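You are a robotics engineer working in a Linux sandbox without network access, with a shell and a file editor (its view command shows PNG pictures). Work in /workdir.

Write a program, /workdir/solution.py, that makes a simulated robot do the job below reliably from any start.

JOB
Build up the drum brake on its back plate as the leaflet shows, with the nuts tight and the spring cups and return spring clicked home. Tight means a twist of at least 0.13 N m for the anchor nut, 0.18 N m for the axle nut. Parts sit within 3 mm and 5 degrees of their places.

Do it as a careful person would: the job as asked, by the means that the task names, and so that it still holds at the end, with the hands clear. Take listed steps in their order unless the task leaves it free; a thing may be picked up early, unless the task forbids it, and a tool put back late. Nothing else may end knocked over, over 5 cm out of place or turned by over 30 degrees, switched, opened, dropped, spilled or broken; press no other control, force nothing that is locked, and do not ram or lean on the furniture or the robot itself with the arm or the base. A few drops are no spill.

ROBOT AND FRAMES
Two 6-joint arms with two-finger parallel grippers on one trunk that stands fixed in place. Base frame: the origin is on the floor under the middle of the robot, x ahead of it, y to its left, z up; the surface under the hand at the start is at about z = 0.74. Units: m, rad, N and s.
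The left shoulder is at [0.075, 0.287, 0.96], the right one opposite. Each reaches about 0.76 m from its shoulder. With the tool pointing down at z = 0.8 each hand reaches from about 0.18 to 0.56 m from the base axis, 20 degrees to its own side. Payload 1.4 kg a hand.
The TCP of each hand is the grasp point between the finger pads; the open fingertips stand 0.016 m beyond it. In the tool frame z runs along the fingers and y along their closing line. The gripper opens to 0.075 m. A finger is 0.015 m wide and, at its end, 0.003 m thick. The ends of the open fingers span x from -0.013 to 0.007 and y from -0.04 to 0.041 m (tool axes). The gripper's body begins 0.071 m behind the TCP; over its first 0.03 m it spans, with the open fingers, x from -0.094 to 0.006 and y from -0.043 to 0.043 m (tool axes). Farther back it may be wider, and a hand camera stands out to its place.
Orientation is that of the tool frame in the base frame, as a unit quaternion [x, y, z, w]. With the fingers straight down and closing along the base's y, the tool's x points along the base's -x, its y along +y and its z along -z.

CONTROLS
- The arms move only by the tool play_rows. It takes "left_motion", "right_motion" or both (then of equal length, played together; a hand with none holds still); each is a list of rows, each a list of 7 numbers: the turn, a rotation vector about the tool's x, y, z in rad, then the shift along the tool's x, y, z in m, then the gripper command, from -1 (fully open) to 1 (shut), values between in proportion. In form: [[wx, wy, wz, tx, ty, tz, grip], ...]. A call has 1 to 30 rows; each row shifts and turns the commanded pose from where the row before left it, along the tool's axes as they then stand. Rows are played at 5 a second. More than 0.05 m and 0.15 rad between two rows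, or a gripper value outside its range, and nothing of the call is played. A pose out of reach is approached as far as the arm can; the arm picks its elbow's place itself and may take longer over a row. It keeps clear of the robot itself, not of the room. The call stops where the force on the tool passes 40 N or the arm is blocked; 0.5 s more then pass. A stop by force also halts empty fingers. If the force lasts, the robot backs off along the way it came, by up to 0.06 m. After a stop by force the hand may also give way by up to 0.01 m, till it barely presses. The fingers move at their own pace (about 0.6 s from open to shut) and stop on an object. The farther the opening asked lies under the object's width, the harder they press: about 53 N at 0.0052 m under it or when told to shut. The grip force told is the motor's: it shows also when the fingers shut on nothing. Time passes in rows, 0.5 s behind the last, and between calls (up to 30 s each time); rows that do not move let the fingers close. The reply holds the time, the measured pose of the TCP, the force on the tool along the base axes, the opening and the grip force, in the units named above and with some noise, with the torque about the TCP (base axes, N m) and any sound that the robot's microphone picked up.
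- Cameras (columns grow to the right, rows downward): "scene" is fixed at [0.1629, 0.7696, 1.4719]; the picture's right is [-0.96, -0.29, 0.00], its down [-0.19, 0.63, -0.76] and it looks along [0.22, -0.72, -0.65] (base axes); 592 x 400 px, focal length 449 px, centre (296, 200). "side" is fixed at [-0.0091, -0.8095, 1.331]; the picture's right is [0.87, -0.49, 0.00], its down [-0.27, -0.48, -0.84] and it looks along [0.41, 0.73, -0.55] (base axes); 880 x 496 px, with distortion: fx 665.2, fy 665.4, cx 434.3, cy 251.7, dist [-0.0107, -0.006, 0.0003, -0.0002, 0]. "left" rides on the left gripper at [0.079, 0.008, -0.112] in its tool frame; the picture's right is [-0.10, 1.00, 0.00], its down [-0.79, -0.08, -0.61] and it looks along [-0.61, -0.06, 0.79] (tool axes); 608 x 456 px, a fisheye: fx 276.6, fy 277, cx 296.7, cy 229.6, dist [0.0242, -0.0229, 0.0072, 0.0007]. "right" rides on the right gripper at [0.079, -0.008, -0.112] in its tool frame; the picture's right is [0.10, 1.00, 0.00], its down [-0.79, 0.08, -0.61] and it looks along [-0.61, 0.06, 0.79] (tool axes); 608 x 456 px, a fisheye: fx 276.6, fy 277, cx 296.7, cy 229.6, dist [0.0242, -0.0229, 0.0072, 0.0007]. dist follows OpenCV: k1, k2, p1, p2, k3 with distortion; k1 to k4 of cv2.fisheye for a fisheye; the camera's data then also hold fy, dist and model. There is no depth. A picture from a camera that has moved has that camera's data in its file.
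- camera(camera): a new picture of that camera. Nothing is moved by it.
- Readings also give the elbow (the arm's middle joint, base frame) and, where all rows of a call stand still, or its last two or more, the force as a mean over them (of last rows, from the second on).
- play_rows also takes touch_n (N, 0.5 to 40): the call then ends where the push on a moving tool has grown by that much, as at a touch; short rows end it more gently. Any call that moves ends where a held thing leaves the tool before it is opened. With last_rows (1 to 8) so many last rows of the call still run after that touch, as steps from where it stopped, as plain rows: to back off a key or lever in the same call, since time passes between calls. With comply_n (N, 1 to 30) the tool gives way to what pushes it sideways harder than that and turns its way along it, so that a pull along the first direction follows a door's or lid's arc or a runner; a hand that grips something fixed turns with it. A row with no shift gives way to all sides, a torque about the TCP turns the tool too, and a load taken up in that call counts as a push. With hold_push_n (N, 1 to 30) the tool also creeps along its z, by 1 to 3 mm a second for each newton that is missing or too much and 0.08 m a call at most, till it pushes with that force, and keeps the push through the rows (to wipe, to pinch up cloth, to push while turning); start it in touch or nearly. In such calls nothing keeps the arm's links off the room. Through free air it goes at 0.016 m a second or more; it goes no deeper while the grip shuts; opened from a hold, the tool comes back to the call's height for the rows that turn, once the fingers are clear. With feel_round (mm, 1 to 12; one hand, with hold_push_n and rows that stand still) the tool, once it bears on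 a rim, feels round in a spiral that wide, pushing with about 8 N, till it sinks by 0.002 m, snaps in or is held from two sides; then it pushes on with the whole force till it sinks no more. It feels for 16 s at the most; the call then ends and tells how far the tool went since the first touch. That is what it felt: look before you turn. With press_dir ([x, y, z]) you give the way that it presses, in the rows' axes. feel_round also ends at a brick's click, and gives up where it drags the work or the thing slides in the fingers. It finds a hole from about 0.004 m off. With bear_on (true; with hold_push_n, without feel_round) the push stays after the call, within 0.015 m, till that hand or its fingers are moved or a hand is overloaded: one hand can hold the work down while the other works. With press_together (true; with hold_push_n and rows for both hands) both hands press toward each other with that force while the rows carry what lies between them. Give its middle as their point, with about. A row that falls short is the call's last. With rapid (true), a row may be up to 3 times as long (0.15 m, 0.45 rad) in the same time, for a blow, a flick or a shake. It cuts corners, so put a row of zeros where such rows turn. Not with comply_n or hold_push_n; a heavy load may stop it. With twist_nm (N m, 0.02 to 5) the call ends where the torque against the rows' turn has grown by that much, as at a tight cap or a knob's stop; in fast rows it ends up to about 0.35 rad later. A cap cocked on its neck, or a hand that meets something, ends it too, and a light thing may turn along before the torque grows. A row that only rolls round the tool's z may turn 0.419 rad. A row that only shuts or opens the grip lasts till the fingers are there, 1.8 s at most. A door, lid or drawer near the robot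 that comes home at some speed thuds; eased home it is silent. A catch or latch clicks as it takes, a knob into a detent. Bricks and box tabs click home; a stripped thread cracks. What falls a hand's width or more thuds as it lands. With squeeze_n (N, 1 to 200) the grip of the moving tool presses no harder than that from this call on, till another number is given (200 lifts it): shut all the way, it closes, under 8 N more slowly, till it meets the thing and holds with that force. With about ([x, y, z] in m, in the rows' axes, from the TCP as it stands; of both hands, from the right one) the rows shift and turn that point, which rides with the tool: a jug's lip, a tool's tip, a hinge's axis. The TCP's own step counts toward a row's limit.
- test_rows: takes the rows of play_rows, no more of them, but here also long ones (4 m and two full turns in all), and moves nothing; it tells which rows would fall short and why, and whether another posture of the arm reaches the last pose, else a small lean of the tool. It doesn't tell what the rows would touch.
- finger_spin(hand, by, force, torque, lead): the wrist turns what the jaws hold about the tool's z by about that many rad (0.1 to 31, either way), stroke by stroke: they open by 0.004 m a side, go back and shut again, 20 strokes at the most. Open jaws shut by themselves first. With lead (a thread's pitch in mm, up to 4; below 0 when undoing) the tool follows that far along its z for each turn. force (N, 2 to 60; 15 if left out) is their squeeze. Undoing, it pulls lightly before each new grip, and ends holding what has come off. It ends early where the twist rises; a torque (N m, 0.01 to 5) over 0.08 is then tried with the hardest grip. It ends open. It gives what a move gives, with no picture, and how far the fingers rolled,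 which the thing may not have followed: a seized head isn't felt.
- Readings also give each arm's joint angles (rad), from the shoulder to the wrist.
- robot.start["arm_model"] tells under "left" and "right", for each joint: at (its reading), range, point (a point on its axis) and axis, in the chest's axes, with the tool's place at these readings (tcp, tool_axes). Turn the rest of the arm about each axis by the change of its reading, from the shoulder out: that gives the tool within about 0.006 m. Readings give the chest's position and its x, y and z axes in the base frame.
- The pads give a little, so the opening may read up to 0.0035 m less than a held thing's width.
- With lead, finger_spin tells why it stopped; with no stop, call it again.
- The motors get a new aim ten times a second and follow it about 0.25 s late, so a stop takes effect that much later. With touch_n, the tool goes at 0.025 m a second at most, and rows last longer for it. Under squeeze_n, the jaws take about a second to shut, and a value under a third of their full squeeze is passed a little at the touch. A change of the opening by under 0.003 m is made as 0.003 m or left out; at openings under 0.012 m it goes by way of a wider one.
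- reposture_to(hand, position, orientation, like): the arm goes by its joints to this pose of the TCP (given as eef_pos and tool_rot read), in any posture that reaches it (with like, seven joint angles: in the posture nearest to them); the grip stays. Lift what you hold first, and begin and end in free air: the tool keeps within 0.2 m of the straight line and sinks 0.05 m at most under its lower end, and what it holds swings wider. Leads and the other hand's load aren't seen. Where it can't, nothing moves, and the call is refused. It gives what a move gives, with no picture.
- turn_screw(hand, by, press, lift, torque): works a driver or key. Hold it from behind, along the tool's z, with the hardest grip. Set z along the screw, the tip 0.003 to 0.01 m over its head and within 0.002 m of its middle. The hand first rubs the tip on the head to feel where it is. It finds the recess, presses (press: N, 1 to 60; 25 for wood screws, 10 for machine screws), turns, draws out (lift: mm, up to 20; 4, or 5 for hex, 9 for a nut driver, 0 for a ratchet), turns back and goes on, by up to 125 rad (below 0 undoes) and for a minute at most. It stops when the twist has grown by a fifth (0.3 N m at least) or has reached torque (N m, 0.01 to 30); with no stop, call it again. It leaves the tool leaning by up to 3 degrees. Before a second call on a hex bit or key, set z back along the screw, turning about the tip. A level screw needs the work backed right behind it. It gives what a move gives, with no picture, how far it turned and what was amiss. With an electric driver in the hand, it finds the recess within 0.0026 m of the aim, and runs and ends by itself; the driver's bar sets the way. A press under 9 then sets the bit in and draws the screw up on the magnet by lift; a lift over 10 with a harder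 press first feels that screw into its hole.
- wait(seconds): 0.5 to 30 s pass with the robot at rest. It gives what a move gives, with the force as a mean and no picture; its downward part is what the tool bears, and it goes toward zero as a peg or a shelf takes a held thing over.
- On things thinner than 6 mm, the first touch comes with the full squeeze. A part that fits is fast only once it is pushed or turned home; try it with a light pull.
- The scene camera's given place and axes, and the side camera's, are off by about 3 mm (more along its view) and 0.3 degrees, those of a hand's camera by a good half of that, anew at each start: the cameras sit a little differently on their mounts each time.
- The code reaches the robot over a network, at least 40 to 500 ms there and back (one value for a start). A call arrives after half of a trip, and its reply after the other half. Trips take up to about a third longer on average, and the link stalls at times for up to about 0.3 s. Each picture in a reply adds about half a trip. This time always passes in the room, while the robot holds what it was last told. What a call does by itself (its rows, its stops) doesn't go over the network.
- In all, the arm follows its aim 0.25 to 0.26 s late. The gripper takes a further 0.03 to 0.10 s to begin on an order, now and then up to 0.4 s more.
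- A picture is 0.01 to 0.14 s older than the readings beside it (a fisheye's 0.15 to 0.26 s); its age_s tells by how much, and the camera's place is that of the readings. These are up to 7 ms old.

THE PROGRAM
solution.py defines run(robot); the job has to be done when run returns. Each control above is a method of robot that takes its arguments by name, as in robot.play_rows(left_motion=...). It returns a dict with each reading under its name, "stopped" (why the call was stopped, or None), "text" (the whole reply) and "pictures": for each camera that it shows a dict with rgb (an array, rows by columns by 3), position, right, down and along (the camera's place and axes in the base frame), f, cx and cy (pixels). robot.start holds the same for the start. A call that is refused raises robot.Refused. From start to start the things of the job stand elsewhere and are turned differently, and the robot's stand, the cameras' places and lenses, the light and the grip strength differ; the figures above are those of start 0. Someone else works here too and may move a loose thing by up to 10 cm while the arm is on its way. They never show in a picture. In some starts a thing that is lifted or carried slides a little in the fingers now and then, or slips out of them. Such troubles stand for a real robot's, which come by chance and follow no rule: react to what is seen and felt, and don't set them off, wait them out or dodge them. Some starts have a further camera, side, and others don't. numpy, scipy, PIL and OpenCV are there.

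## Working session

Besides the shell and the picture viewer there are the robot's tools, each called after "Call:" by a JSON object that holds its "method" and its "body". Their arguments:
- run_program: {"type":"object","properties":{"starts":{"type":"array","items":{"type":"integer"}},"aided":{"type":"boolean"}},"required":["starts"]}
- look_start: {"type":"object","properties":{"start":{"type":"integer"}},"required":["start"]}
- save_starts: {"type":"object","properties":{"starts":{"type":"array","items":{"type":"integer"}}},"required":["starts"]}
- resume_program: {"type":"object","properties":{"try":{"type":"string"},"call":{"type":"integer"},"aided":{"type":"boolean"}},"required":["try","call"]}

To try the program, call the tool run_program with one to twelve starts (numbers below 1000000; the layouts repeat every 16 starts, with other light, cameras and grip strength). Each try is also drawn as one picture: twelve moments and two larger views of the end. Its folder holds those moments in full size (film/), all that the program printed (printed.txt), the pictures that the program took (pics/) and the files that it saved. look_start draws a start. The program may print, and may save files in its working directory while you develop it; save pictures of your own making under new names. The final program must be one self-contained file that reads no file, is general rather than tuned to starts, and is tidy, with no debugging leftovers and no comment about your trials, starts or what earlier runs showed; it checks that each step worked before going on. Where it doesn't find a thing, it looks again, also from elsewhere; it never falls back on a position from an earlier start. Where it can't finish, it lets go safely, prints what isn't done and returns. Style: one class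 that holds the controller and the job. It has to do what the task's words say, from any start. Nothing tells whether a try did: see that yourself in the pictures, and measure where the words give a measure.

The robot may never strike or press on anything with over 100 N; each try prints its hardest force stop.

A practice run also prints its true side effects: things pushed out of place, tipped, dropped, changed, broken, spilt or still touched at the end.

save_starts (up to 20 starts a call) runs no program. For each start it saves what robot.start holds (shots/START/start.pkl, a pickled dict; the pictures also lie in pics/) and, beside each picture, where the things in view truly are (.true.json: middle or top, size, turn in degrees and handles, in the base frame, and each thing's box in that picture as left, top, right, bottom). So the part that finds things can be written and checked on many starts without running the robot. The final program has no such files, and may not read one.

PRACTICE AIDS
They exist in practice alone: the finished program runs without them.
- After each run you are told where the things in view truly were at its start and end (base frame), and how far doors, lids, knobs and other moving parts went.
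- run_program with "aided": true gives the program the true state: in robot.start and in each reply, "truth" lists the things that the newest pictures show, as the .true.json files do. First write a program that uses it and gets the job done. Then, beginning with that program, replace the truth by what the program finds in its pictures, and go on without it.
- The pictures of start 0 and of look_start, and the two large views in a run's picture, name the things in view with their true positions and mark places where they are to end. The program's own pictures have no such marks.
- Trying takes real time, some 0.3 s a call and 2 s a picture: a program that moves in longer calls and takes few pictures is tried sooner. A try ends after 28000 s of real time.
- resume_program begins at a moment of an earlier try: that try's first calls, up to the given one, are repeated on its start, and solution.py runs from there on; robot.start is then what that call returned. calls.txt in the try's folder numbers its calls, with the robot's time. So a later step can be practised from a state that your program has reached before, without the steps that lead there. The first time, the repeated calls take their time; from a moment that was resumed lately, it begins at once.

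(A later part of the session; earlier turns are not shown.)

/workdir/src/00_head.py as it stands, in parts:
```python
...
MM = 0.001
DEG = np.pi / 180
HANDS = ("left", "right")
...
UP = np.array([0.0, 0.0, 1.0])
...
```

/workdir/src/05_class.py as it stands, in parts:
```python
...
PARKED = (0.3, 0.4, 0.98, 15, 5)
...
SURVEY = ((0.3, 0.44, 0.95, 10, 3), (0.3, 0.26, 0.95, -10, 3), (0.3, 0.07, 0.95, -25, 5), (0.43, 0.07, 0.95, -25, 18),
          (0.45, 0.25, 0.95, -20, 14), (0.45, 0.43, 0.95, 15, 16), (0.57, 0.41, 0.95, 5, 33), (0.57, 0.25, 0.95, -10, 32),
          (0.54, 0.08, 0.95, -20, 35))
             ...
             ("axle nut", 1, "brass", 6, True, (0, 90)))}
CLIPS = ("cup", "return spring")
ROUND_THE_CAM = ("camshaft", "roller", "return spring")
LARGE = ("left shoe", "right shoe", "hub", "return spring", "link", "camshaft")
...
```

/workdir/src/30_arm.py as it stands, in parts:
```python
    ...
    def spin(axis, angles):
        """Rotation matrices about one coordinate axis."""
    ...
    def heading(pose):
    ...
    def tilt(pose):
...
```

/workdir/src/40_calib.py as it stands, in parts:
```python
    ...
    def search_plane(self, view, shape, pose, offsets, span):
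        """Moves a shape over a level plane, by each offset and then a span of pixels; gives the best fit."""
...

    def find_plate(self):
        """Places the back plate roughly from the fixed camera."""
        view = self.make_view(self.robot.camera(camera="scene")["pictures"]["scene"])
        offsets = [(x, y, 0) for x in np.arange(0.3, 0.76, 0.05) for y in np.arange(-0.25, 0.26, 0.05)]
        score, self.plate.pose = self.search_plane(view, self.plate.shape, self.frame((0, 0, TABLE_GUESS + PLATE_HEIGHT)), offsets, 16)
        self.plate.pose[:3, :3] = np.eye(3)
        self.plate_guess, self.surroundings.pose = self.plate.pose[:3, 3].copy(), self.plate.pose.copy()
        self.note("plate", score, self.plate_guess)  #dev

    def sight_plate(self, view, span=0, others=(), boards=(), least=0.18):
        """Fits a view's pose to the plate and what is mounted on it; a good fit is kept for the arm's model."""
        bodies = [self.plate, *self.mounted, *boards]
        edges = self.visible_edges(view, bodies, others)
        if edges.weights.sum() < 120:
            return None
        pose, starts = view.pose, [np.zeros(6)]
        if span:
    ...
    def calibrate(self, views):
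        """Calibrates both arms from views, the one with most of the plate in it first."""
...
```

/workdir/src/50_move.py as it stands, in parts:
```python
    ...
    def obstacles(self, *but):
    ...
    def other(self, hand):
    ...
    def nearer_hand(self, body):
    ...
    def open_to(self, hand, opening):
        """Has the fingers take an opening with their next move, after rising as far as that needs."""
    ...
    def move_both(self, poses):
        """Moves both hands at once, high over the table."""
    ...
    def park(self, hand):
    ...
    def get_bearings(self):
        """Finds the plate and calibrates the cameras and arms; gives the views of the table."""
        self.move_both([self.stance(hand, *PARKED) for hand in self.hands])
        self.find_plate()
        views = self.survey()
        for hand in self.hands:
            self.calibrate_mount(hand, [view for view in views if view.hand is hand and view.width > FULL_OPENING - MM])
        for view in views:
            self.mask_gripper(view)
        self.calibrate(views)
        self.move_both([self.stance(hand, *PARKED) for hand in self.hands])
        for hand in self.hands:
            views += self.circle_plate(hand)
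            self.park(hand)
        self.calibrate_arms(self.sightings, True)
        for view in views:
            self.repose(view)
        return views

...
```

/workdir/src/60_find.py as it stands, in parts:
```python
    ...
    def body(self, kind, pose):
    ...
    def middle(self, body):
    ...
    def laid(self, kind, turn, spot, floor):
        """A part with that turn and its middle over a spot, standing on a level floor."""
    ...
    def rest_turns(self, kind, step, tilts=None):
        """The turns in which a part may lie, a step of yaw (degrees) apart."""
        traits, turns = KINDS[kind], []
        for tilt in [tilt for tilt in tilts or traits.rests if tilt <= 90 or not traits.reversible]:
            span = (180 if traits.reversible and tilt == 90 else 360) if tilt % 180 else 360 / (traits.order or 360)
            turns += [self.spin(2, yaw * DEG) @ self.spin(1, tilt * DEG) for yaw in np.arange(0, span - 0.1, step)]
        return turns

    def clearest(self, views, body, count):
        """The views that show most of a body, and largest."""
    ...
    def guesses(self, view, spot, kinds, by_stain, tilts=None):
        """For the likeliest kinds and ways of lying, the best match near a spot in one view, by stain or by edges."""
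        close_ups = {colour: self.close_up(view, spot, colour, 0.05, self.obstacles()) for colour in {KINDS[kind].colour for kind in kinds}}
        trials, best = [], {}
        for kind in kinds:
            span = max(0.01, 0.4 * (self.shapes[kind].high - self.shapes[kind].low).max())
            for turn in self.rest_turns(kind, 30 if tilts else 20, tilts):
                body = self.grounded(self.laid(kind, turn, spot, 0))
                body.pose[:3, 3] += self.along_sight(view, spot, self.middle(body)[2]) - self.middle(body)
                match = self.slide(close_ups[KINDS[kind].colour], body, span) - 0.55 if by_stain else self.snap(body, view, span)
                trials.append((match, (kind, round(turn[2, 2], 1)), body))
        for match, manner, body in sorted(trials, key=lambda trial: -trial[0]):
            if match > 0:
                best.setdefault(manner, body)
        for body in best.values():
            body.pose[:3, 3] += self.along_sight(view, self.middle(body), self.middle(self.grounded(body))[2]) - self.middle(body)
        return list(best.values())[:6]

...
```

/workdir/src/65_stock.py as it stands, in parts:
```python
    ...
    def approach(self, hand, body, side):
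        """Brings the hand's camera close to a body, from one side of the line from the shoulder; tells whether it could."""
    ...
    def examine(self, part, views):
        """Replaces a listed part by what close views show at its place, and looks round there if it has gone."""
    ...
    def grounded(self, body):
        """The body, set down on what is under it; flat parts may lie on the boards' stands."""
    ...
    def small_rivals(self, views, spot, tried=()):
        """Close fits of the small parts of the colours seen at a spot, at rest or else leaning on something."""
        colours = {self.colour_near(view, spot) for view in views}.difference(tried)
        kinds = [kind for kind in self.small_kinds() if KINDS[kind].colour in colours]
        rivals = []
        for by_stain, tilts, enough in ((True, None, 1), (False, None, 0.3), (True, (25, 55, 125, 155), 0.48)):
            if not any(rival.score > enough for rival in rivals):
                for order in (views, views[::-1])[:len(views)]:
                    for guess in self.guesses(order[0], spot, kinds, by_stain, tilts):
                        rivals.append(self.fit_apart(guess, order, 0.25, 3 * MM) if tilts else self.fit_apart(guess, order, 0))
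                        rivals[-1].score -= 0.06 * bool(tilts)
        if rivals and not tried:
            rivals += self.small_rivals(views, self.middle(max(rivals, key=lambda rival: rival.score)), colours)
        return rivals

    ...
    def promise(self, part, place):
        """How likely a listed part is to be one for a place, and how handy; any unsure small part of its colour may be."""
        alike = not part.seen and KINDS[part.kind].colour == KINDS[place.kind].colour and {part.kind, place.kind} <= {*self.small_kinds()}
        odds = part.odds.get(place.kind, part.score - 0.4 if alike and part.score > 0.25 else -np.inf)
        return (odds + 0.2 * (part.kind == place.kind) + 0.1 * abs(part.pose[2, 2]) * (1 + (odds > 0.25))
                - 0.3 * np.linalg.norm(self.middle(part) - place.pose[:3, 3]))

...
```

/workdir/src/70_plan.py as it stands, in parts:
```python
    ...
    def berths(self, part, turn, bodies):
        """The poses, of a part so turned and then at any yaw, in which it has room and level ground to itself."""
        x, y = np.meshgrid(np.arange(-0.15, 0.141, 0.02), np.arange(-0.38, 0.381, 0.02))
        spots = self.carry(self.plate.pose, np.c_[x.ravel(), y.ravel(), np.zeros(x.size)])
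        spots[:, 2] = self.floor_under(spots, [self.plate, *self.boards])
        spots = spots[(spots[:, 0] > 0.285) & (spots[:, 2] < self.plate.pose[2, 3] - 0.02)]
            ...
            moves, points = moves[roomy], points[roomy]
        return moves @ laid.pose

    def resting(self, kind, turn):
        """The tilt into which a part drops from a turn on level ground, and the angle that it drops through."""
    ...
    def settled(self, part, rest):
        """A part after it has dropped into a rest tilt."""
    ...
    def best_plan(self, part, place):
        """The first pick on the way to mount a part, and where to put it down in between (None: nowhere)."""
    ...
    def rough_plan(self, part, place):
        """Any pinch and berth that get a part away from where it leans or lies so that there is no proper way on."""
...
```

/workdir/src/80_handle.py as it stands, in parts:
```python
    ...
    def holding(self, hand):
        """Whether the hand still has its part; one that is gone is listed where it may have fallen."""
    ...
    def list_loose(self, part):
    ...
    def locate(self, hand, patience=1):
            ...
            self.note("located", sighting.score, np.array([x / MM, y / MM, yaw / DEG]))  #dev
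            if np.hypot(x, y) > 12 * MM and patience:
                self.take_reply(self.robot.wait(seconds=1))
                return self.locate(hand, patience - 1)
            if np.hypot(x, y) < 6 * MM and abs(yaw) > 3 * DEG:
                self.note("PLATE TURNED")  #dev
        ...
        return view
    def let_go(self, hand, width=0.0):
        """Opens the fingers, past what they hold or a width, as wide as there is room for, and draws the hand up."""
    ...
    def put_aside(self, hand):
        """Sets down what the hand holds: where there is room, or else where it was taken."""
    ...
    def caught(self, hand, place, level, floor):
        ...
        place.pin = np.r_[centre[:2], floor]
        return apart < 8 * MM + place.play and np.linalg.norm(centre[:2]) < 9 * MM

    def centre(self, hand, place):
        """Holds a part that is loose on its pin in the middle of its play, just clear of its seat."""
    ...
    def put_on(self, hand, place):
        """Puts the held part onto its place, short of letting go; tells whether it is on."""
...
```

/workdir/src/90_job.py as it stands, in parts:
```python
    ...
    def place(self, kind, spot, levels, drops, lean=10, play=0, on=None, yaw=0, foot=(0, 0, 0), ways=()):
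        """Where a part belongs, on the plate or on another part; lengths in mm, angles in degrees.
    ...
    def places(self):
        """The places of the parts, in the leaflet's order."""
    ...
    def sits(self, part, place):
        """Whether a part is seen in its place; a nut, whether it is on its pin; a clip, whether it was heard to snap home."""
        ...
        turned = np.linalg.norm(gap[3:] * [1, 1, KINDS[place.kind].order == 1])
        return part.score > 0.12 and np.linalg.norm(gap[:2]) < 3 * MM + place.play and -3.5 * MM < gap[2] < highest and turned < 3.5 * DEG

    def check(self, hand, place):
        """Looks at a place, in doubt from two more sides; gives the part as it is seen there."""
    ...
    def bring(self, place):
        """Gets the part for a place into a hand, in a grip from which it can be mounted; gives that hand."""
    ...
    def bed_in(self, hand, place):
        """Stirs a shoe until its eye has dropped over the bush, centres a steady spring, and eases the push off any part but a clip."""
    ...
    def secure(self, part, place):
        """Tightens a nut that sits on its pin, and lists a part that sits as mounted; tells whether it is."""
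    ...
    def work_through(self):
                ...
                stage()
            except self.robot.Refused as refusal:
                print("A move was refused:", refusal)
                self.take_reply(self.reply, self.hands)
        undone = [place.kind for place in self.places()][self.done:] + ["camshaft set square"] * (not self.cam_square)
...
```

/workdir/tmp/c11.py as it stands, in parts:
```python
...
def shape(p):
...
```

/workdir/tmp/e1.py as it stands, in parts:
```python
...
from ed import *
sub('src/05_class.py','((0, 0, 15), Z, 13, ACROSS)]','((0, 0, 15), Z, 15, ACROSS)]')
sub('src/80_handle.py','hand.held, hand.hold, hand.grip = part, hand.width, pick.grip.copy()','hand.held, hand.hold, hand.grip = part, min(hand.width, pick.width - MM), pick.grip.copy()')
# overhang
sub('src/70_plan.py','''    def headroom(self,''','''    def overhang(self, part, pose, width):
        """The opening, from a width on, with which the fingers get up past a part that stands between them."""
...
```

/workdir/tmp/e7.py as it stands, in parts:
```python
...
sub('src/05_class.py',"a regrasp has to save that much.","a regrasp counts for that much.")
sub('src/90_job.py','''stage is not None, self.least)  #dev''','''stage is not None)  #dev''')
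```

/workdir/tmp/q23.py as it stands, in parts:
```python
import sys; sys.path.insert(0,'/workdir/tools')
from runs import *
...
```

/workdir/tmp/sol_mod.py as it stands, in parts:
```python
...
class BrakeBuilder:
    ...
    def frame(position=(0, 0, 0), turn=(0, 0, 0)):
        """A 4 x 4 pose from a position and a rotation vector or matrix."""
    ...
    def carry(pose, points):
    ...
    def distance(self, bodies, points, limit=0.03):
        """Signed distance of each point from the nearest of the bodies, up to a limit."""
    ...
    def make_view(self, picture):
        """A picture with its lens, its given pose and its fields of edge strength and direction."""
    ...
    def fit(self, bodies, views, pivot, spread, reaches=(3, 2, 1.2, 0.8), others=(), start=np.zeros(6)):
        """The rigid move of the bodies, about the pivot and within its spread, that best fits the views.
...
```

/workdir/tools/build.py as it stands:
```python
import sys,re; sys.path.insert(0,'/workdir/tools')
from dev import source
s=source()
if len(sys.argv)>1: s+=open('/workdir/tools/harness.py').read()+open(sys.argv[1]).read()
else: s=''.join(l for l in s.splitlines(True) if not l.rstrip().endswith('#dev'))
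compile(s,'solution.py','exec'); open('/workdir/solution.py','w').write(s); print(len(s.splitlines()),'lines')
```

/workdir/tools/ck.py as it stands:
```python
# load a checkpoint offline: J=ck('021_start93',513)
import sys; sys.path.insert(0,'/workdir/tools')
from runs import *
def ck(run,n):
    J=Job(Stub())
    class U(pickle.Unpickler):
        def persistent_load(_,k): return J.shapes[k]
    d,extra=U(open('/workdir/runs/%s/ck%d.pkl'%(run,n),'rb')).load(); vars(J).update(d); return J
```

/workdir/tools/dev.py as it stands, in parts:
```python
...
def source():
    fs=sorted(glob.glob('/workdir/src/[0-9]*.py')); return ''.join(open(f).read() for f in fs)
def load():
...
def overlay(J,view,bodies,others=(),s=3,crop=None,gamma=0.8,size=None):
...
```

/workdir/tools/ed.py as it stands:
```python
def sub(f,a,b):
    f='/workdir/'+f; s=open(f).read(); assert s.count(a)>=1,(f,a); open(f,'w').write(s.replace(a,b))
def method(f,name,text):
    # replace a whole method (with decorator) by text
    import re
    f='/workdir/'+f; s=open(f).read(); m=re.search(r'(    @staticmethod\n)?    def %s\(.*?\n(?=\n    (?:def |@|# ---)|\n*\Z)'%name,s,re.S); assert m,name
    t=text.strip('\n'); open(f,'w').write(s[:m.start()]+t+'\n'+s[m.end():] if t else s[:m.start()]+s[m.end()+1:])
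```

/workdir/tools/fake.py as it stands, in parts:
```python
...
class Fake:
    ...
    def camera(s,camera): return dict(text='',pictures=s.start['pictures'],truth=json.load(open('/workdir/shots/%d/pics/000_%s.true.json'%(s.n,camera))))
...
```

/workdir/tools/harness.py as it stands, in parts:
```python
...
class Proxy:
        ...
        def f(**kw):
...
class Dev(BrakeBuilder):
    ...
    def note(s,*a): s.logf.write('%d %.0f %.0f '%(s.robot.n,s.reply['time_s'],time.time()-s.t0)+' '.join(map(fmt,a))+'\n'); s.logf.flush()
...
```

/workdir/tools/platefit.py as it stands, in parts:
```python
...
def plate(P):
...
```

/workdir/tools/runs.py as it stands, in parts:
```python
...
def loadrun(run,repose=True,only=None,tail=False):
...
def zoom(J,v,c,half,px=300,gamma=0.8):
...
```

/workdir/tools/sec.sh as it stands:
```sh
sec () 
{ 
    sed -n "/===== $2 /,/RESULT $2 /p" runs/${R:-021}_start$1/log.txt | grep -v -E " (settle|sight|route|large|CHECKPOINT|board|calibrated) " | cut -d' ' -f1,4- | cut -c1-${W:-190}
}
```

```bash
cd /workdir; cat > tmp/e2.py <<'E'
import sys; sys.path.insert(0,'/workdir/tools')
from ed import *
method('src/40_calib.py','find_plate','''    def find_plate(self):
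        """Places the back plate roughly from the fixed cameras; looks again, with the hands elsewhere, while they hide it."""
        offsets = [(x, y, 0) for x in np.arange(0.3, 0.76, 0.05) for y in np.arange(-0.25, 0.26, 0.05)]
        pictures, fits = [picture for name, picture in self.robot.start["pictures"].items() if name not in HANDS], []
        for stance in (PARKED, *SURVEY[:2]):
            self.move_both([self.stance(hand, *stance) for hand in self.hands])
            pictures.append(self.robot.camera(camera="scene")["pictures"]["scene"])
            while pictures:
                fits.append(self.search_plane(self.make_view(pictures.pop()), self.plate.shape, self.frame(UP * self.plate_guess), offsets, 16))
            score, pose = max(fits, key=lambda fit: fit[0])
            if score > 35:
                break
        self.plate_guess = pose[:3, 3]
        self.plate.pose, self.surroundings.pose = self.frame(self.plate_guess), self.frame(self.plate_guess)
        self.note("plate", score, self.plate_guess)  #dev
''')
sub('src/50_move.py','''        """Finds the plate and calibrates the cameras and arms; gives the views of the table."""
        self.move_both([self.stance(hand, *PARKED) for hand in self.hands])
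''','''        """Finds the plate and calibrates the cameras and arms; gives the views of the table."""
''')
sub('src/50_move.py','''        self.calibrate(views)
''','''        self.calibrate(views)
        if not self.sightings:
            raise LookupError("the back plate is not in sight")
''')
sub('src/90_job.py','''            except self.robot.Refused as refusal:
                print("A move was refused:", refusal)
''','''            except (self.robot.Refused, LookupError, ValueError) as trouble:
                import traceback; self.note(traceback.format_exc())  #dev
                print("Stopped:", trouble)
''')
sub('src/80_handle.py','abs(yaw) > 3 * DEG:','abs(yaw) > 5 * DEG:')
sub('src/80_handle.py','if np.hypot(x, y) > 12 * MM and patience:','if (np.hypot(x, y) > 12 * MM or abs(yaw) > 2.5 * DEG) and patience:')
sub('src/80_handle.py','return apart < 8 * MM + place.play and np.linalg.norm(centre[:2]) < 9 * MM','return apart < 8 * MM + place.play and np.linalg.norm(centre[:2]) < 9 * MM and centre[2] < highest')
sub('src/90_job.py','''        return part.score > 0.12 and np.linalg.norm(gap[:2]) < 3 * MM + place.play and -3.5''','''        return part.score > 0.12 and np.linalg.norm(gap[:2]) < 6.5 * MM + place.play / 4 and -3.5''')
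method('src/90_job.py','mount','''    def offer(self, hand, place):
        """Puts the held part on and lets go; gives it as it was left or lost, or None where it had to be put aside."""
        on = self.put_on(hand, place)
        self.note("PUT", on)  #dev
        if on:
            self.bed_in(hand, place)
        elif self.holding(hand):
            self.put_aside(hand)
            return None
        left = self.body(place.kind, place.pose) if self.holding(hand) else self.loose.pop()
        self.let_go(hand)
        return left

    def dropped_home(self, place):
        """Looks whether a part that was left astray at its place has dropped home since, and secures it if so."""
        hand = self.nearer_hand(place)
        self.park(self.other(hand))
        self.open_to(hand, 0.0)
        self.approach(hand, self.body(place.kind, place.pose), 1)
        part = self.check(hand, place)
        if not self.sits(part, place) or part.score < 0.2:
            return False
        self.note("DROPPED HOME")  #dev
        self.loose = [other for other in self.loose if np.linalg.norm(self.middle(other) - self.middle(part)) > 0.03]
        return self.secure(part, place)

    def mount(self, place):
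        """Gets a part onto its place and fastens it, anew where that fails; tells whether it sits there."""
        self.site, self.spent, astray = place, [], False
        for _ in range(6):
            hand = self.bring(place)
            left = hand and self.offer(hand, place)
            if left is None:
                home = astray and self.dropped_home(place)
                if home or hand is None:
                    return home
                continue
            if np.linalg.norm((self.middle(left) - self.carry(place.pose, left.shape.centre))[:2]) < 0.03:
                part, astray = self.check(hand, place), place.kind not in CLIPS
                if not self.sits(part, place):
                    left = part if part.score > 0.2 and part.kind != "return spring" else left
                elif self.secure(part, place):
                    return True
                elif part.misses < 4:
                    return False
            self.note("NOT SEATED")  #dev
            self.list_loose(left)
            left.seen = left.score > 0.2
        return False
''')
E
python tmp/e2.py && . tools/sec.sh; R=027 W=170 sec 119 5 | grep -v -E ' (settle|route|sight|calibrated) ' | head -90; cat src/25_stain.py | sed -n '/def home_in/,$p'
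```

```text
276 ===== 5 camshaft
280 inspected camshaft [0.341 -0.0787 0.7493] 86 0.435 camshaft/86:0.43 camshaft/75:0.30 camshaft/111:0.24
280 plan camshaft ('right', 1.88, 45) True
283 resight camshaft 0.321 [-1.88 0.18 0.45]
289 shut right 13 12.5 52.9
294 held camshaft [0.38 0.33 0.24 0.33 0.12 0.30] [0.95 0.43 -0.64 0.33 0.16 0.34]
303 stock hub [0.3947 -0.4156 0.7799] 0.147 {'hub': 0.81}
303 stock anchor nut [0.5358 -0.3704 0.7579] 0 {'cup': 0.56, 'roller': 0.39, 'anchor nut': 0.72}
303 stock washer [0.3948 -0.2906 0.7651] 1.71e-06 {'camshaft': 0.02, 'roller': 0.01, 'cup': 0.02, 'anchor nut': 0.05, 'washer': 0.66}
303 stock roller [0.3266 -0.2714 0.7482] 0 {'cup': 0.34, 'roller': 0.45, 'anchor nut': 0.24}
303 stock anchor nut [0.4354 -0.3766 0.7625] 90 {'camshaft': 0.12, 'anchor nut': 0.19, 'cup': 0.12, 'roller': 0.13}
308 inspected roller [0.6254 0.1288 0.7596] 0 0.639 roller/0:0.64 roller/90:0.19 anchor nut/0:0.17
313 inspected anchor nut [0.5353 -0.3709 0.7581] 0 0.636 anchor nut/0:0.62 cup/180:0.36 cup/180:0.36
317 inspected cup [0.4003 -0.2238 0.7451] 0 0.59 cup/0:0.58 cup/180:0.52 cup/180:0.52
322 inspected anchor nut [0.4966 0.3997 0.746] 1.91e-06 0.618 anchor nut/0:0.62 cup/180:0.43 cup/180:0.43
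326 inspected cup [0.3226 0.2077 0.7454] 0 0.642 cup/0:0.64 cup/180:0.46 anchor nut/0:0.34
371 spring [2.08 -2.49 -18.46 -37.57 -14.52 -32.07 -24.62 -15.43 -2.16 -1.69 -5.96 -13.62 -10.61 -11.55 -1.97]
371 stock hub [0.3945 -0.4157 0.7808] 0.285 {'hub': 0.76}
371 stock link [0.4224 0.143 0.7636] 1.24 {'link': 0.74}
371 stock return spring [0.3665 0.2045 0.7669] 0.254 {'return spring': 0.52}
371 stock steady spring [0.5304 0.1253 0.7597] 1.71e-06 {'steady spring': 0.55}
371 stock steady spring [0.5304 -0.2747 0.7598] 0 {'steady spring': 0.56}
371 stock axle nut [0.6962 -0.4405 0.7476] 1.21e-06 {'axle nut': 0.66}
371 stock roller [0.7034 0.3448 0.7519] 90 {'camshaft': 0.01, 'roller': 0.12, 'washer': -0.0}
371 stock roller [0.3269 -0.2686 0.7483] 0 {'camshaft': -0.0, 'anchor nut': 0.18, 'roller': 0.29, 'cup': 0.24}
371 stock washer [0.3895 -0.2911 0.767] 1.21e-06 {'anchor nut': 0.09, 'camshaft': -0.06, 'roller': 0.06, 'cup': 0.09, 'washer': 0.7}
371 stock cup [0.5406 0.0308 0.8024] 90 {'camshaft': -0.14, 'roller': 0.04, 'anchor nut': 0.13, 'cup': 0.13}
375 inspected roller [0.33 -0.271 0.7521] 40.8 0.693 roller/41:0.69 roller/41:0.64 roller/0:0.41
379 inspected washer [0.3902 -0.2911 0.7646] 2.09e-06 0.692 washer/0:0.69 anchor nut/90:0.02 cup/90:-0.00
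433 spring [-0.05 -3.65 -22.77 -23.25 -14.42 -25.64 -22.25 -5.84 -1.85 -2.35 -6.18 -10.70 -11.79 -12.18 -3.07]
433 stock link [0.4223 0.1427 0.7634] 0.986 {'link': 0.78}
433 stock hub [0.395 -0.4165 0.7798] 0.0625 {'hub': 0.68}
433 stock return spring [0.3652 0.2098 0.7668] 0.391 {'return spring': 0.5}
433 stock camshaft [0.2942 0.3752 0.7811] 3.7 {'camshaft': 0.29}
433 stock steady spring [0.5304 -0.2762 0.7599] 1.21e-06 {'steady spring': 0.55}
433 stock steady spring [0.5308 0.1247 0.7601] 1.21e-06 {'steady spring': 0.61}
433 stock cup [0.324 0.2084 0.7458] 0 {'roller': 0.35, 'cup': 0.65, 'anchor nut': 0.4}
433 stock roller [0.6265 0.1259 0.7594] 1.21e-06 {'anchor nut': 0.31, 'cup': 0.25, 'roller': 0.76}
433 stock cup [0.4003 -0.2236 0.7463] 1.21e-06 {'cup': 0.69, 'roller': 0.35, 'anchor nut': 0.34}
433 stock axle nut [0.6961 -0.4419 0.7473] 1.71e-06 {'axle nut': 0.64}
433 stock roller [0.3277 -0.2729 0.749] 1.21e-06 {'cup': 0.18, 'anchor nut': 0.15, 'roller': 0.28}
433 stock camshaft [0.4178 -0.3585 0.7626] 86 {'anchor nut': 0.03, 'roller': 0.03, 'camshaft': 0.12, 'cup': 0.1}
433 stock washer [0.3896 -0.2912 0.7658] 0 {'anchor nut': 0.02, 'cup': -0.02, 'camshaft': -0.01, 'roller': 0.0, 'washer': 0.71}
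433 stock anchor nut [0.5357 -0.3724 0.7579] 1.21e-06 {'cup': 0.47, 'anchor nut': 0.69, 'roller': 0.22}
433 stock anchor nut [0.4972 0.4006 0.7458] 1.21e-06 {'cup': 0.56, 'roller': 0.31, 'anchor nut': 0.71}
433 stock anchor nut [0.6138 -0.1259 0.7988] 90 {'cup': 0.11, 'anchor nut': 0.25, 'camshaft': 0.08, 'roller': 0.09}
433 stock cup [0.5048 -0.1879 0.801] 90 {'washer': -0.53, 'camshaft': 0.05, 'anchor nut': -0.32, 'roller': -0.17, 'cup': 0.14}
442 inspected roller [0.6248 0.1276 0.7598] 1.71e-06 0.651 roller/0:0.64 anchor nut/0:0.21 anchor nut/0:0.20
447 inspected cup [0.4 -0.2236 0.7456] 1.21e-06 0.568 cup/0:0.57 cup/180:0.45 cup/180:0.44
451 inspected anchor nut [0.5351 -0.3713 0.7583] 0 0.636 anchor nut/0:0.62 cup/180:0.37 cup/180:0.37
456 inspected anchor nut [0.4964 0.3999 0.7458] 0 0.656 anchor nut/0:0.65 cup/180:0.45 cup/180:0.45
460 inspected cup [0.3229 0.208 0.7449] 0 0.647 cup/0:0.64 anchor nut/0:0.34 anchor nut/0:0.34
469 RESULT 5 camshaft False 592
    def home_in(self, body, view, span, rise, tilt, others):
        """A loose part fitted to a view within a span, led by its stain or, where that fails, by its edges alone."""
        close_up, fits = self.close_up_of(view, body, span, others), []
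        yaw = 0.15 if KINDS[body.kind].order or abs(body.pose[2, 2]) < 0.99 else 0
        for by_stain in (True, False)["shoe" in body.kind:]:
            fit = self.body(body.kind, body.pose.copy())
            if by_stain and self.slide(close_up, fit, span) < 0.4:
                continue
            if by_stain and body.kind == "return spring":
                fit.score = self.align(close_up, fit, (rise, rise, rise, 0.1, tilt, 0.1), fit.pose, (4, 3, 2, 1.5, 1.2)) - 0.45
                return fit
            if by_stain:
                self.align(close_up, fit, (3 * MM, 3 * MM, 0, tilt, tilt, yaw), blurs=(3, 2, 1.5))
            else:
                self.snap(fit, view, span)
            self.refine(fit, [view], 2 * MM, rise, tilt, yaw, (1.5, 1.2, 0.8) if by_stain else (3, 2, 1.2, 0.8), others)
            fit.edge = fit.score  #dev
            fit.score += self.stain_score(close_up, fit)
            fits.append(fit)
            if fit.score > 0.25:
                break
        return max(fits, key=lambda fit: fit.score)
```

```bash
cd /workdir; export OMP_NUM_THREADS=1 OPENBLAS_NUM_THREADS=1; cat > tmp/q24.py <<'E'
import sys; sys.path.insert(0,'/workdir/tools')
from ck import *
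J0,V,_=loadrun('/workdir/runs/027_start119',repose=False,only=lambda k:k['tag']=='inspect camshaft')
print([(v.f[-14:],v.pose[:3,3].round(2)) for v in V])
c=np.array([0.425,-0.365,0.762])
ims=[zoom(J0,v,c,0.06,400) for v in V if np.linalg.norm(v.pose[:3,3]-c)<0.3]
cv2.imwrite('/workdir/tmp/m.png',np.hstack(ims))
E
python tmp/q24.py
```

```text
[('/324_right.png', array([ 0.34, -0.11,  0.94])), ('/326_right.png', array([ 0.28, -0.05,  0.93])), ('/349_right.png', array([ 0.36, -0.39,  0.94])), ('/351_right.png', array([ 0.37, -0.31,  0.94])), ('s/490_left.png', array([0.25, 0.33, 0.94])), ('s/492_left.png', array([0.23, 0.41, 0.94])), ('/518_right.png', array([ 0.38, -0.38,  0.93])), ('/520_right.png', array([ 0.33, -0.26,  0.88]))]
```

View /workdir/tmp/m.png

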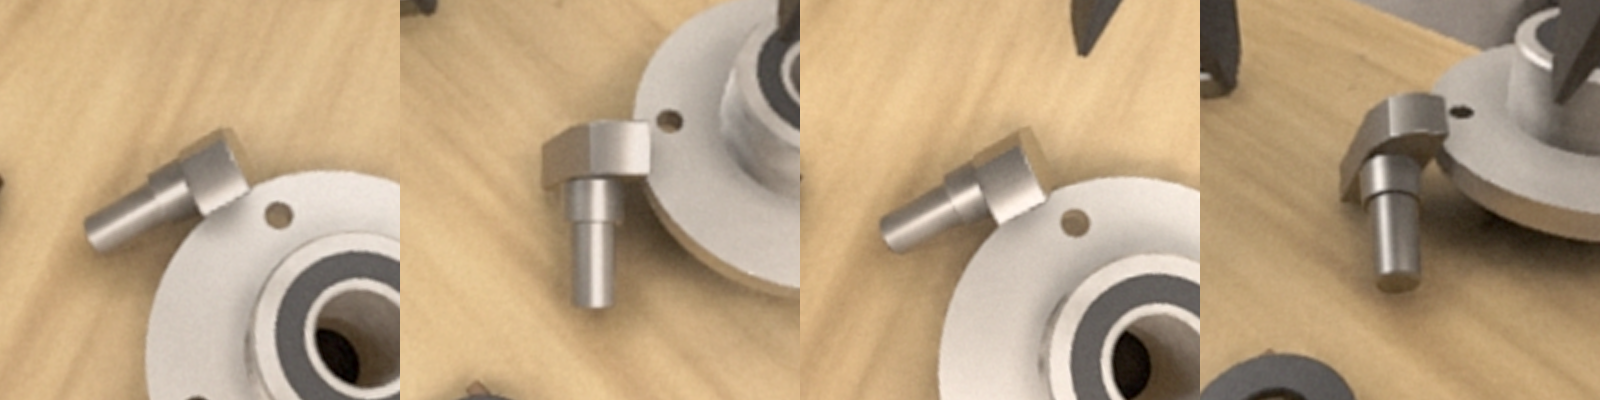

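```bash
cd /workdir; export OMP_NUM_THREADS=1 OPENBLAS_NUM_THREADS=1; cat > tmp/e3.py <<'E'
import sys; sys.path.insert(0,'/workdir/tools')
from ed import *
sub('src/60_find.py','''        return turns

    def clearest''','''        if kind == "camshaft" and tilts == LEANINGS:
            turns += [self.spin(2, yaw * DEG) @ self.spin(1, 77 * DEG) @ self.spin(2, roll * DEG)
                      for yaw in range(0, 360, 20) for roll in (-60, -35, 35, 60, 90)]
        return turns

    def clearest''')
sub('src/60_find.py','trials.append((match, (kind, round(turn[2, 2], 1)), body))','trials.append((match, (kind, *np.round(turn[2, 1:], 1)), body))')
sub('src/65_stock.py','(True, (25, 55, 125, 155), 0.48)','(True, LEANINGS, 0.48)')
sub('src/05_class.py','CLIPS = (','LEANINGS = (25, 55, 125, 155)\nCLIPS = (')
sub('src/65_stock.py','''        odds = part.odds.get(place.kind, part.score - 0.4 if alike and part.score > 0.25 else -np.inf)
''','''        odds = part.odds.get(place.kind, (part.score - 0.4) * (place.kind not in LARGE) if alike and part.score > 0.25 else -np.inf)
''')
E
python tmp/e3.py; cat > tmp/q25.py <<'E'
import sys; sys.path.insert(0,'/workdir/tools')
from ck import *
import time
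J0,V,_=loadrun('/workdir/runs/027_start119',repose=False,only=lambda k:k['tag']=='inspect camshaft')
ims=[]
for views,pt in ((V[2:4],(0.41,-0.35,0.77)),(V[6:8],(0.4178,-0.3585,0.7626))):
    J=ck('027_start119',469); J.verbose=True
    print([(p.kind,J.middle(p).round(3)) for p in J.loose if np.linalg.norm(J.middle(p)-pt)<.1])
    J.loose=[p for p in J.loose if p.kind in('hub','washer','link') or p.seen]
    part=J.grounded(J.laid('camshaft',np.eye(3),np.array(pt),0)); J.list_loose(part); t=time.time()
    found=J.examine(part,views); print(time.time()-t)
    for f in found:
        print(f.pose.round(3))
        ims+=[cv2.resize(overlay(J,v,[f],J.obstacles(f),s=3,size=130),(390,390)) for v in views]
        place=[p for p,_ in zip(J.places(),range(6))][-1]; J.site=place; J.spent=[]
        pick,stage=J.best_plan(f,place); print(pick and (pick.hand.name,pick.width,pick.strain,J.tilt(pick.pose)/DEG),stage)
        if not pick:
            pick,stage=J.rough_plan(f,place); print('rough',pick and (pick.hand.name,pick.width,pick.strain,J.tilt(pick.pose)/DEG),stage)
if ims: cv2.imwrite('/workdir/tmp/m.png',np.hstack(ims))
E
python tmp/q25.py
```

```text
[('hub', array([ 0.395, -0.417,  0.78 ])), ('washer', array([ 0.39 , -0.291,  0.766]))]
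inspected camshaft [ 0.42  -0.357  0.767] 70.079 0.362 camshaft/71:0.36 camshaft/70:0.34 camshaft/70:0.34
7.7207887172698975
[[-0.572  0.448  0.687  0.403]
 [-0.767  0.005 -0.641 -0.341]
 [-0.29  -0.894  0.341  0.759]
 [ 0.     0.     0.     1.   ]]
('right', 0.015, np.float64(1.025079242547891), np.float64(57.5)) [[ 0.673 -0.732  0.108  0.412]
 [-0.737 -0.65   0.186 -0.359]
 [-0.066 -0.205 -0.977  0.806]
 [ 0.     0.     0.     1.   ]]
[('hub', array([ 0.395, -0.417,  0.78 ])), ('washer', array([ 0.39 , -0.291,  0.766]))]
inspected camshaft [ 0.42  -0.357  0.767] 70.703 0.414 camshaft/71:0.41 camshaft/70:0.39 camshaft/70:0.38
7.232779026031494
[[-0.553  0.466  0.691  0.403]
 [-0.764  0.047 -0.643 -0.34 ]
 [-0.332 -0.883  0.33   0.759]
 [ 0.     0.     0.     1.   ]]
('right', 0.015, np.float64(0.9837120840678695), np.float64(57.5)) [[ 0.638 -0.763  0.102  0.413]
 [-0.766 -0.617  0.177 -0.359]
 [-0.072 -0.191 -0.979  0.806]
 [ 0.     0.     0.     1.   ]]
```

```bash
cd /workdir; export OMP_NUM_THREADS=1 OPENBLAS_NUM_THREADS=1; sed -i "s#glob.glob('/workdir/src/\[0-9\]\*.py')#glob.glob(os.environ.get('SRC','/workdir/src')+'/[0-9]*.py')#" tools/dev.py; grep -n SRC tools/dev.py; cat > tmp/q26.py <<'E'
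import sys; sys.path.insert(0,'/workdir/tools')
from ck import *
import time
for d in sorted(glob.glob('/workdir/runs/027_*'))+[f'/workdir/runs/026_start{s}' for s in (96,97,102,105)]:
    cks=sorted(int(f[len(d)+3:-4]) for f in glob.glob(d+'/ck*.pkl'))
    out=[]
    for n in cks:
        try: J=ck(os.path.basename(d),n)
        except Exception as e: out.append('E'); continue
        k=len(J.mounted)
        if k>=19: continue
        place=[p for p,_ in zip(J.places(),range(k+1))][-1]; J.site=place; J.spent=[]
        parts=[p for p in J.loose if p.kind==place.kind]
        if not parts: continue
        part=max(parts,key=lambda p:J.promise(p,place))
        if k not in (3,4,5) and abs(part.pose[2,2])>0.9 and part.pose[2,2]>0: continue
        t=time.time(); pick,stage=J.best_plan(part,place)
        out.append('%d:%s'%(k,'NONE' if pick is None else pick.hand.name[0]+('' if stage is None else '>(%.2f,%.2f)'%tuple((J.carry(stage,part.shape.centre)-J.plate.pose[:3,3])[:2])))+'/%.0f'%(time.time()-t))
    print(d[-8:],*out,flush=True)
E
(SRC=/workdir/tmp/src_bak6 python tmp/q26.py > tmp/q26a.txt 2>&1 &) ; python tmp/q26.py > tmp/q26b.txt 2>&1; sleep 5; paste -d'\n' tmp/q26a.txt tmp/q26b.txt
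```

```text
7:    fs=sorted(glob.glob(os.environ.get('SRC','/workdir/src')+'/[0-9]*.py')); return ''.join(open(f).read() for f in fs)
start114 1:r/1 3:l/0 4:r/0 5:l>(-0.03,0.20)/9
start114 1:r/1 3:l/0 4:r/0 5:r>(-0.15,0.06)/3
start115 3:l/1 4:r/0 5:l/1
start115 3:l/1 4:r/0 5:l/1
start116
start116
start117
start117
start119 3:l>(-0.15,0.06)/1 4:r/0 5:r/1
start119 3:l>(-0.15,0.06)/1 4:r/0 5:r/1
start120 1:r/2 3:l/1 4:r/1 5:r/1 7:r/4
start120 1:r/2 3:l/1 4:r/1 5:r/1 7:r/4
start122 2:l>(-0.15,0.26)/6 3:l/0 4:r/0 5:l>(-0.15,-0.12)/2 5:NONE/47
start122 2:l>(-0.15,0.26)/6 3:l/0 4:r/0 5:l>(-0.15,-0.12)/2 5:r>(-0.15,0.10)/13
start123 3:l/0 4:r/0 5:l/1 15:l>(-0.15,0.29)/8
start123 3:l/0 4:r/0 5:l/1 15:l>(-0.15,0.29)/8
start124 3:l/1 4:r/0 5:l/1 15:l/5
start124 3:l/1 4:r/0 5:l/1 15:l/4
start125 2:r>(-0.15,-0.12)/15 3:l/0 4:r/0 5:l>(-0.15,0.04)/3 5:NONE/57
start125 2:r>(-0.15,-0.12)/15 3:l/0 4:r/0 5:l>(-0.15,0.04)/3 5:l>(-0.09,0.32)/15
start126 1:l/2 3:l/1 4:r/0 5:l>(-0.15,-0.00)/2 15:l>(-0.14,0.28)/7
start126 1:l/2 3:l/1 4:r/0 5:l>(-0.15,0.04)/3 15:l>(-0.14,0.28)/7

start127 3:l/0 4:r/1 5:l/1

_start96 3:l/0 4:r/0 5:l/1 7:l>(-0.03,0.20)/6 13:r>(-0.01,0.22)/4

_start97 3:l/1 4:r/0 5:l/1 15:NONE/1

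start102 3:l/0 4:r/0 5:r/1 15:r>(-0.14,0.28)/11

start105 0:r/1 1:l/1 3:l/1 4:r/0 5:l/1 7:r>(-0.15,0.06)/28
```

```bash
cd /workdir; export OMP_NUM_THREADS=1 OPENBLAS_NUM_THREADS=1; cat tmp/q26b.txt | tail -5; . tools/sec.sh; R=027 W=170 sec 119 3 | grep -v -E ' (settle|route|sight|calibrated) ' | head -30; cat > tmp/q27.py <<'E'
import sys; sys.path.insert(0,'/workdir/tools')
from ck import *
J=ck('027_start119',175); k=len(J.mounted); print(k)
place=[p for p,_ in zip(J.places(),range(k+1))][-1]; J.site=place; J.spent=[]
print([(p.kind,(J.middle(p)-J.plate.pose[:3,3]).round(3),round(p.score,2),p.seen,round(p.pose[2,2],1)) for p in J.loose])
part=next(p for p in J.loose if p.kind==place.kind)
pick,stage=J.best_plan(part,place); print(stage)
b=J.body(part.kind,stage); pts=J.carry(stage,b.shape.balls[:,:3])
for p in J.loose:
    if p is not part:
        d=J.distance([p],pts,0.05).min()
        if d<0.05: print(p.kind,d, J.distance([p],pts+[0,0,.03],0.05).min())
E
python tmp/q27.py
```

```text
start127 3:l/0 4:r/1 5:l/1
_start96 3:l/0 4:r/0 5:l/1 7:l>(-0.03,0.20)/6 13:r>(-0.01,0.22)/4
_start97 3:l/1 4:r/0 5:l/1 15:NONE/1
start102 3:l/0 4:r/0 5:r/1 15:r>(-0.14,0.28)/11
start105 0:r/1 1:l/1 3:l/1 4:r/0 5:l/1 7:r>(-0.15,0.06)/28
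175 ===== 3 left shoe
180 inspected left shoe [0.5877 0.2291 0.7707] 1.67 0.461 left shoe/0:0.43 right shoe/0:0.36 right shoe/2:0.34
180 plan left shoe ('left', 0.02, 20) True
185 resight left shoe 0.422 [-0.65 -1.24 0.45]
191 shut left 7.5 8.7 53.3
198 held left shoe [0.35 0.21 0.16 0.08 -0.01 -0.04] [0.27 -0.42 -0.07 -1.18 -1.38 0.80]
208 inspected left shoe [0.3593 -0.0202 0.7606] 3.03 0.44 left shoe/0:0.43 right shoe/0:0.41 right shoe/4:0.39
208 plan left shoe ('right', 0.04, 25) False
211 resight left shoe 0.394 [-0.69 1.39 0.26]
215 shut right 7.5 8.7 52.9
217 held left shoe [0.37 0.31 -0.01 0.07 -0.02 -0.06] [0.22 0.48 1.46 0.98 -0.31 -0.05]
223 located 0.393 [0.5643 -0.5579 -0.0343]
223 held left shoe [0.33 0.34 0.02 0.09 -0.01 -0.05] [0.93 0.61 -1.27 0.88 -0.14 0.01]
223 offset [0.08 2.27 25.74]
226 located 0.345 [-0.1051 0.8704 0.2152]
226 held left shoe [0.38 0.33 -0.01 0.01 -0.01 -0.05] [1.01 0.46 -0.86 1.22 -0.37 -0.17]
226 offset [-0.80 -2.22 3.36]
229 touched [2.41 1.52 -1.68] [-0.00 -1.00 -0.00]
230 swept [0.51 -4.09 -26.25]
231 lowered [0.62 -3.50 0.74] 13
236 wiggled [0.81 -1.94 -0.29] 3.73 [1.82 -1.08 0.07] [-0.9485 0.0898 0.0411] [-0.68 2.35 0.08] [-0.19 -1.36 -0.19]
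237 lowered [1.44 -3.62 -0.95] 0
237 PUT True
239 stirred [1.96 -3.29 -1.09]
243 located 0.357 [1.38 -1.84 -0.03]
243 check left shoe [0.4005 0.4402 0.3708 0.0331 -0.012 -0.0131 -0.0269 -0.0264] [0.5093 -0.5467 0.9741] [-0.9986 -0.1682 0.288]
243 RESULT 3 left shoe True 220
3
[('hub', array([-0.111, -0.341, -0.012]), np.float64(0.81), False, np.float64(1.0)), ('link', array([-0.083,  0.218, -0.027]), np.float64(0.73), False, np.float64(1.0)), ('camshaft', array([-0.162,  0.03 , -0.026]), np.float64(0.64), False, np.float64(1.0)), ('return spring', array([-0.14 ,  0.28 , -0.025]), np.float32(0.52), False, np.float64(1.0)), ('left shoe', array([ 0.082,  0.302, -0.02 ]), np.float64(0.46), False, np.float64(1.0)), ('right shoe', array([ 0.058, -0.339, -0.021]), np.float64(0.4), False, np.float64(1.0)), ('steady spring', array([ 0.026, -0.2  , -0.032]), np.float64(0.49), False, np.float64(1.0)), ('steady spring', array([ 0.025,  0.2  , -0.031]), np.float64(0.55), False, np.float64(1.0)), ('cup', array([-0.182,  0.283, -0.045]), np.float64(0.55), False, np.float64(1.0)), ('cup', array([-0.105, -0.149, -0.045]), np.float64(0.57), False, np.float64(1.0)), ('roller', array([ 0.12 ,  0.202, -0.032]), np.float64(0.71), False, np.float64(1.0)), ('anchor nut', array([-0.009,  0.475, -0.045]), np.float64(0.62), False, np.float64(1.0)), ('anchor nut', array([ 0.03 , -0.296, -0.034]), np.float64(0.72), False, np.float64(1.0)), ('axle nut', array([ 0.19 , -0.364, -0.042]), np.float64(0.51), False, np.float64(1.0)), ('washer', array([-0.111, -0.216, -0.026]), np.float64(0.66), False, np.float64(1.0)), ('roller', array([-0.179, -0.197, -0.043]), np.float64(0.45), False, np.float64(1.0))]
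[[ 0.407 -0.914 -0.006  0.412]
 [ 0.913  0.407 -0.01  -0.038]
 [ 0.011 -0.001  1.     0.743]
 [ 0.     0.     0.     1.   ]]
link 0.04200435891601621 0.04077786427197097
camshaft -0.0032958984375 -0.003756681593998959
```

```bash
cd /workdir; export OMP_NUM_THREADS=1 OPENBLAS_NUM_THREADS=1; cat > tmp/e4.py <<'E'
import sys; sys.path.insert(0,'/workdir/tools')
from ed import *
sub('src/70_plan.py','''        return moves @ laid.pose''','''        neighbours = np.reshape([self.carry(body.pose, body.shape.balls[k::len(body.shape.balls), :3]) for body in self.loose if body is not part
                                 for k in range(0, len(body.shape.balls), len(body.shape.balls) // 4)], (-1, 3))
        beside = (neighbours - moves[:, None, :3, 3]) @ moves[:, :3, :3] * [1, 1, 0] + self.middle(laid)
        return moves[self.distance([laid], beside, 0.02).min(1, initial=1) > 0.016] @ laid.pose''')
sub('src/70_plan.py','''        neighbours = np.reshape([self.carry(body.pose, body.shape.balls[k::len(body.shape.balls), :3]) for body in self.loose if body is not part
                                 for k in range(0, len(body.shape.balls), len(body.shape.balls) // 4)], (-1, 3))
''','''        neighbours = np.vstack([np.zeros(3)] + [self.carry(body.pose, body.shape.balls[::len(body.shape.balls) // 10, :3])
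                                                for body in self.loose if body is not part])
''')
E
python tmp/e4.py; python tmp/q27.py | tail -8; sed -n '/def distance/,/def hidden/p' src/10_geom.py
```

```text
3
[('hub', array([-0.111, -0.341, -0.012]), np.float64(0.81), False, np.float64(1.0)), ('link', array([-0.083,  0.218, -0.027]), np.float64(0.73), False, np.float64(1.0)), ('camshaft', array([-0.162,  0.03 , -0.026]), np.float64(0.64), False, np.float64(1.0)), ('return spring', array([-0.14 ,  0.28 , -0.025]), np.float32(0.52), False, np.float64(1.0)), ('left shoe', array([ 0.082,  0.302, -0.02 ]), np.float64(0.46), False, np.float64(1.0)), ('right shoe', array([ 0.058, -0.339, -0.021]), np.float64(0.4), False, np.float64(1.0)), ('steady spring', array([ 0.026, -0.2  , -0.032]), np.float64(0.49), False, np.float64(1.0)), ('steady spring', array([ 0.025,  0.2  , -0.031]), np.float64(0.55), False, np.float64(1.0)), ('cup', array([-0.182,  0.283, -0.045]), np.float64(0.55), False, np.float64(1.0)), ('cup', array([-0.105, -0.149, -0.045]), np.float64(0.57), False, np.float64(1.0)), ('roller', array([ 0.12 ,  0.202, -0.032]), np.float64(0.71), False, np.float64(1.0)), ('anchor nut', array([-0.009,  0.475, -0.045]), np.float64(0.62), False, np.float64(1.0)), ('anchor nut', array([ 0.03 , -0.296, -0.034]), np.float64(0.72), False, np.float64(1.0)), ('axle nut', array([ 0.19 , -0.364, -0.042]), np.float64(0.51), False, np.float64(1.0)), ('washer', array([-0.111, -0.216, -0.026]), np.float64(0.66), False, np.float64(1.0)), ('roller', array([-0.179, -0.197, -0.043]), np.float64(0.45), False, np.float64(1.0))]
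[[-0.358 -0.934  0.003  0.593]
 [ 0.934 -0.358 -0.011  0.249]
 [ 0.011 -0.001  1.     0.755]
 [ 0.     0.     0.     1.   ]]
steady spring 0.01503753662109375 0.022267287922192038
roller 0.019992929831891004 0.03736753187640799
    def distance(self, bodies, points, limit=0.03):
        """Signed distance of each point from the nearest of the bodies, up to a limit."""
        flat = points.reshape(-1, 3)
        nearest = np.full(len(flat), limit)
        for body in bodies:
            local = self.carry(self.inverse(body.pose), flat)
            close = np.flatnonzero(np.all((local > body.shape.low - limit) & (local < body.shape.high + limit), axis=1))
            if len(close):
                local = local[close]
                for ball in () if body.shape.prisms else body.shape.balls[::2]:
                    nearest[close] = np.minimum(nearest[close], np.linalg.norm(local - ball[:3], axis=1) - ball[3])
                for prism in body.shape.prisms:
                    across = self.outline_distance(prism, local)
                    along = np.maximum(prism.low - local[:, 2], local[:, 2] - prism.high)
                    gap = np.hypot(np.maximum(across, 0), np.maximum(along, 0)) + np.minimum(np.maximum(across, along), 0)
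                    nearest[close] = np.minimum(nearest[close], gap)
        return nearest.reshape(points.shape[:-1])

    def hidden(self, bodies, points, eye):
```

```bash
cd /workdir; export OMP_NUM_THREADS=1 OPENBLAS_NUM_THREADS=1; python tools/build.py exp/full.py; (python tools/dry.py 35 > tmp/dry35.txt 2>&1 &); cat > tmp/q28.py <<'E'
import sys; sys.path.insert(0,'/workdir/tools')
from ck import *
import time
def chain(run,n):
    J=ck(run,n); k=len(J.mounted)
    place=[p for p,_ in zip(J.places(),range(k+1))][-1]; J.site=place; J.spent=[]
    part=max([p for p in J.loose if p.kind==place.kind],key=lambda p:J.promise(p,place))
    print(run,n,place.kind,(J.middle(part)-J.plate.pose[:3,3]).round(3),part.pose[:3,2].round(2))
    for step in range(5):
        t=time.time(); pick,stage=J.best_plan(part,place); how='plan'
        if pick is None: pick,stage=J.rough_plan(part,place); how='rough'
        if pick is None: print('  none',time.time()-t); break
        print('  ',how,pick.hand.name,round(pick.strain,2),round(pick.width*1e3),round(J.tilt(pick.pose)/DEG),None if stage is None else ((J.carry(stage,part.shape.centre)-J.plate.pose[:3,3]).round(3),stage[:3,2].round(2),round(J.heading(stage)/DEG)),round(time.time()-t,1))
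        if stage is None: break
        J.spent.append(pick.pose)
        new=J.settled(J.body(part.kind,stage),J.resting(part.kind,stage[:3,:3])[0]); J.loose=[p for p in J.loose if p is not part]+[new]; part=new
for a in sys.argv[1:]:
    r,n=a.split('/'); chain(r,int(n))
E
python tmp/q28.py 027_start119/175 027_start114/246 027_start122/242 027_start125/256 027_start126/248; ls runs/026_start97 runs/026_start103 | grep ck | tr '\n' ' '
```

```text
2871 lines
027_start119 175 left shoe [ 0.082  0.302 -0.02 ] [ 0.01 -0.03  1.  ]
   plan left 0.02 8 20 (array([ 0.031,  0.3  , -0.02 ]), array([ 0.  , -0.01,  1.  ]), 111) 6.2
   plan left 0.03 8 5 (array([ 0.011,  0.32 , -0.021]), array([-0., -0.,  1.]), 54) 2.5
   plan left 0.05 8 20 None 1.2
027_start114 246 camshaft [-0.092  0.121 -0.041] [ 0.   -1.    0.07]
   plan right 1.11 15 10 (array([-0.15 ,  0.06 , -0.041]), array([-0.5 , -0.86,  0.07]), -120) 4.4
   plan left 1.06 41 -25 None 1.5
027_start122 242 camshaft [ 0.119  0.191 -0.013] [-0.01 -0.01  1.  ]
   plan left 0.25 41 45 (array([-0.15 , -0.12 , -0.025]), array([0.  , 0.01, 1.  ]), -85) 2.5
   plan right 0.14 19 40 None 1.1
027_start125 256 camshaft [-0.073  0.307 -0.013] [ 0.01 -0.    1.  ]
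   plan left 0.01 19 10 (array([-0.15 ,  0.04 , -0.025]), array([ 0.01, -0.  ,  1.  ]), 90) 3.2
   plan right 0.21 19 45 None 1.3
027_start126 248 camshaft [-0.078  0.462 -0.025] [ 0.   -0.02  1.  ]
   plan left 0.0 19 10 (array([-0.15 ,  0.04 , -0.025]), array([-0.01, -0.  ,  1.  ]), 90) 2.7
   plan right 0.15 19 40 None 1.1
ck101.pkl ck1032.pkl ck1068.pkl ck1238.pkl ck138.pkl ck180.pkl ck249.pkl ck287.pkl ck353.pkl ck392.pkl ck434.pkl ck500.pkl ck61.pkl ck636.pkl ck766.pkl ck808.pkl ck851.pkl ck906.pkl ck940.pkl ck981.pkl ck1063.pkl ck129.pkl ck159.pkl ck196.pkl ck230.pkl ck268.pkl ck324.pkl ck360.pkl ck390.pkl ck515.pkl ck56.pkl ck645.pkl ck677.pkl ck714.pkl ck740.pkl ck769.pkl ck825.pkl ck87.pkl ck873.pkl ck903.pkl 
```

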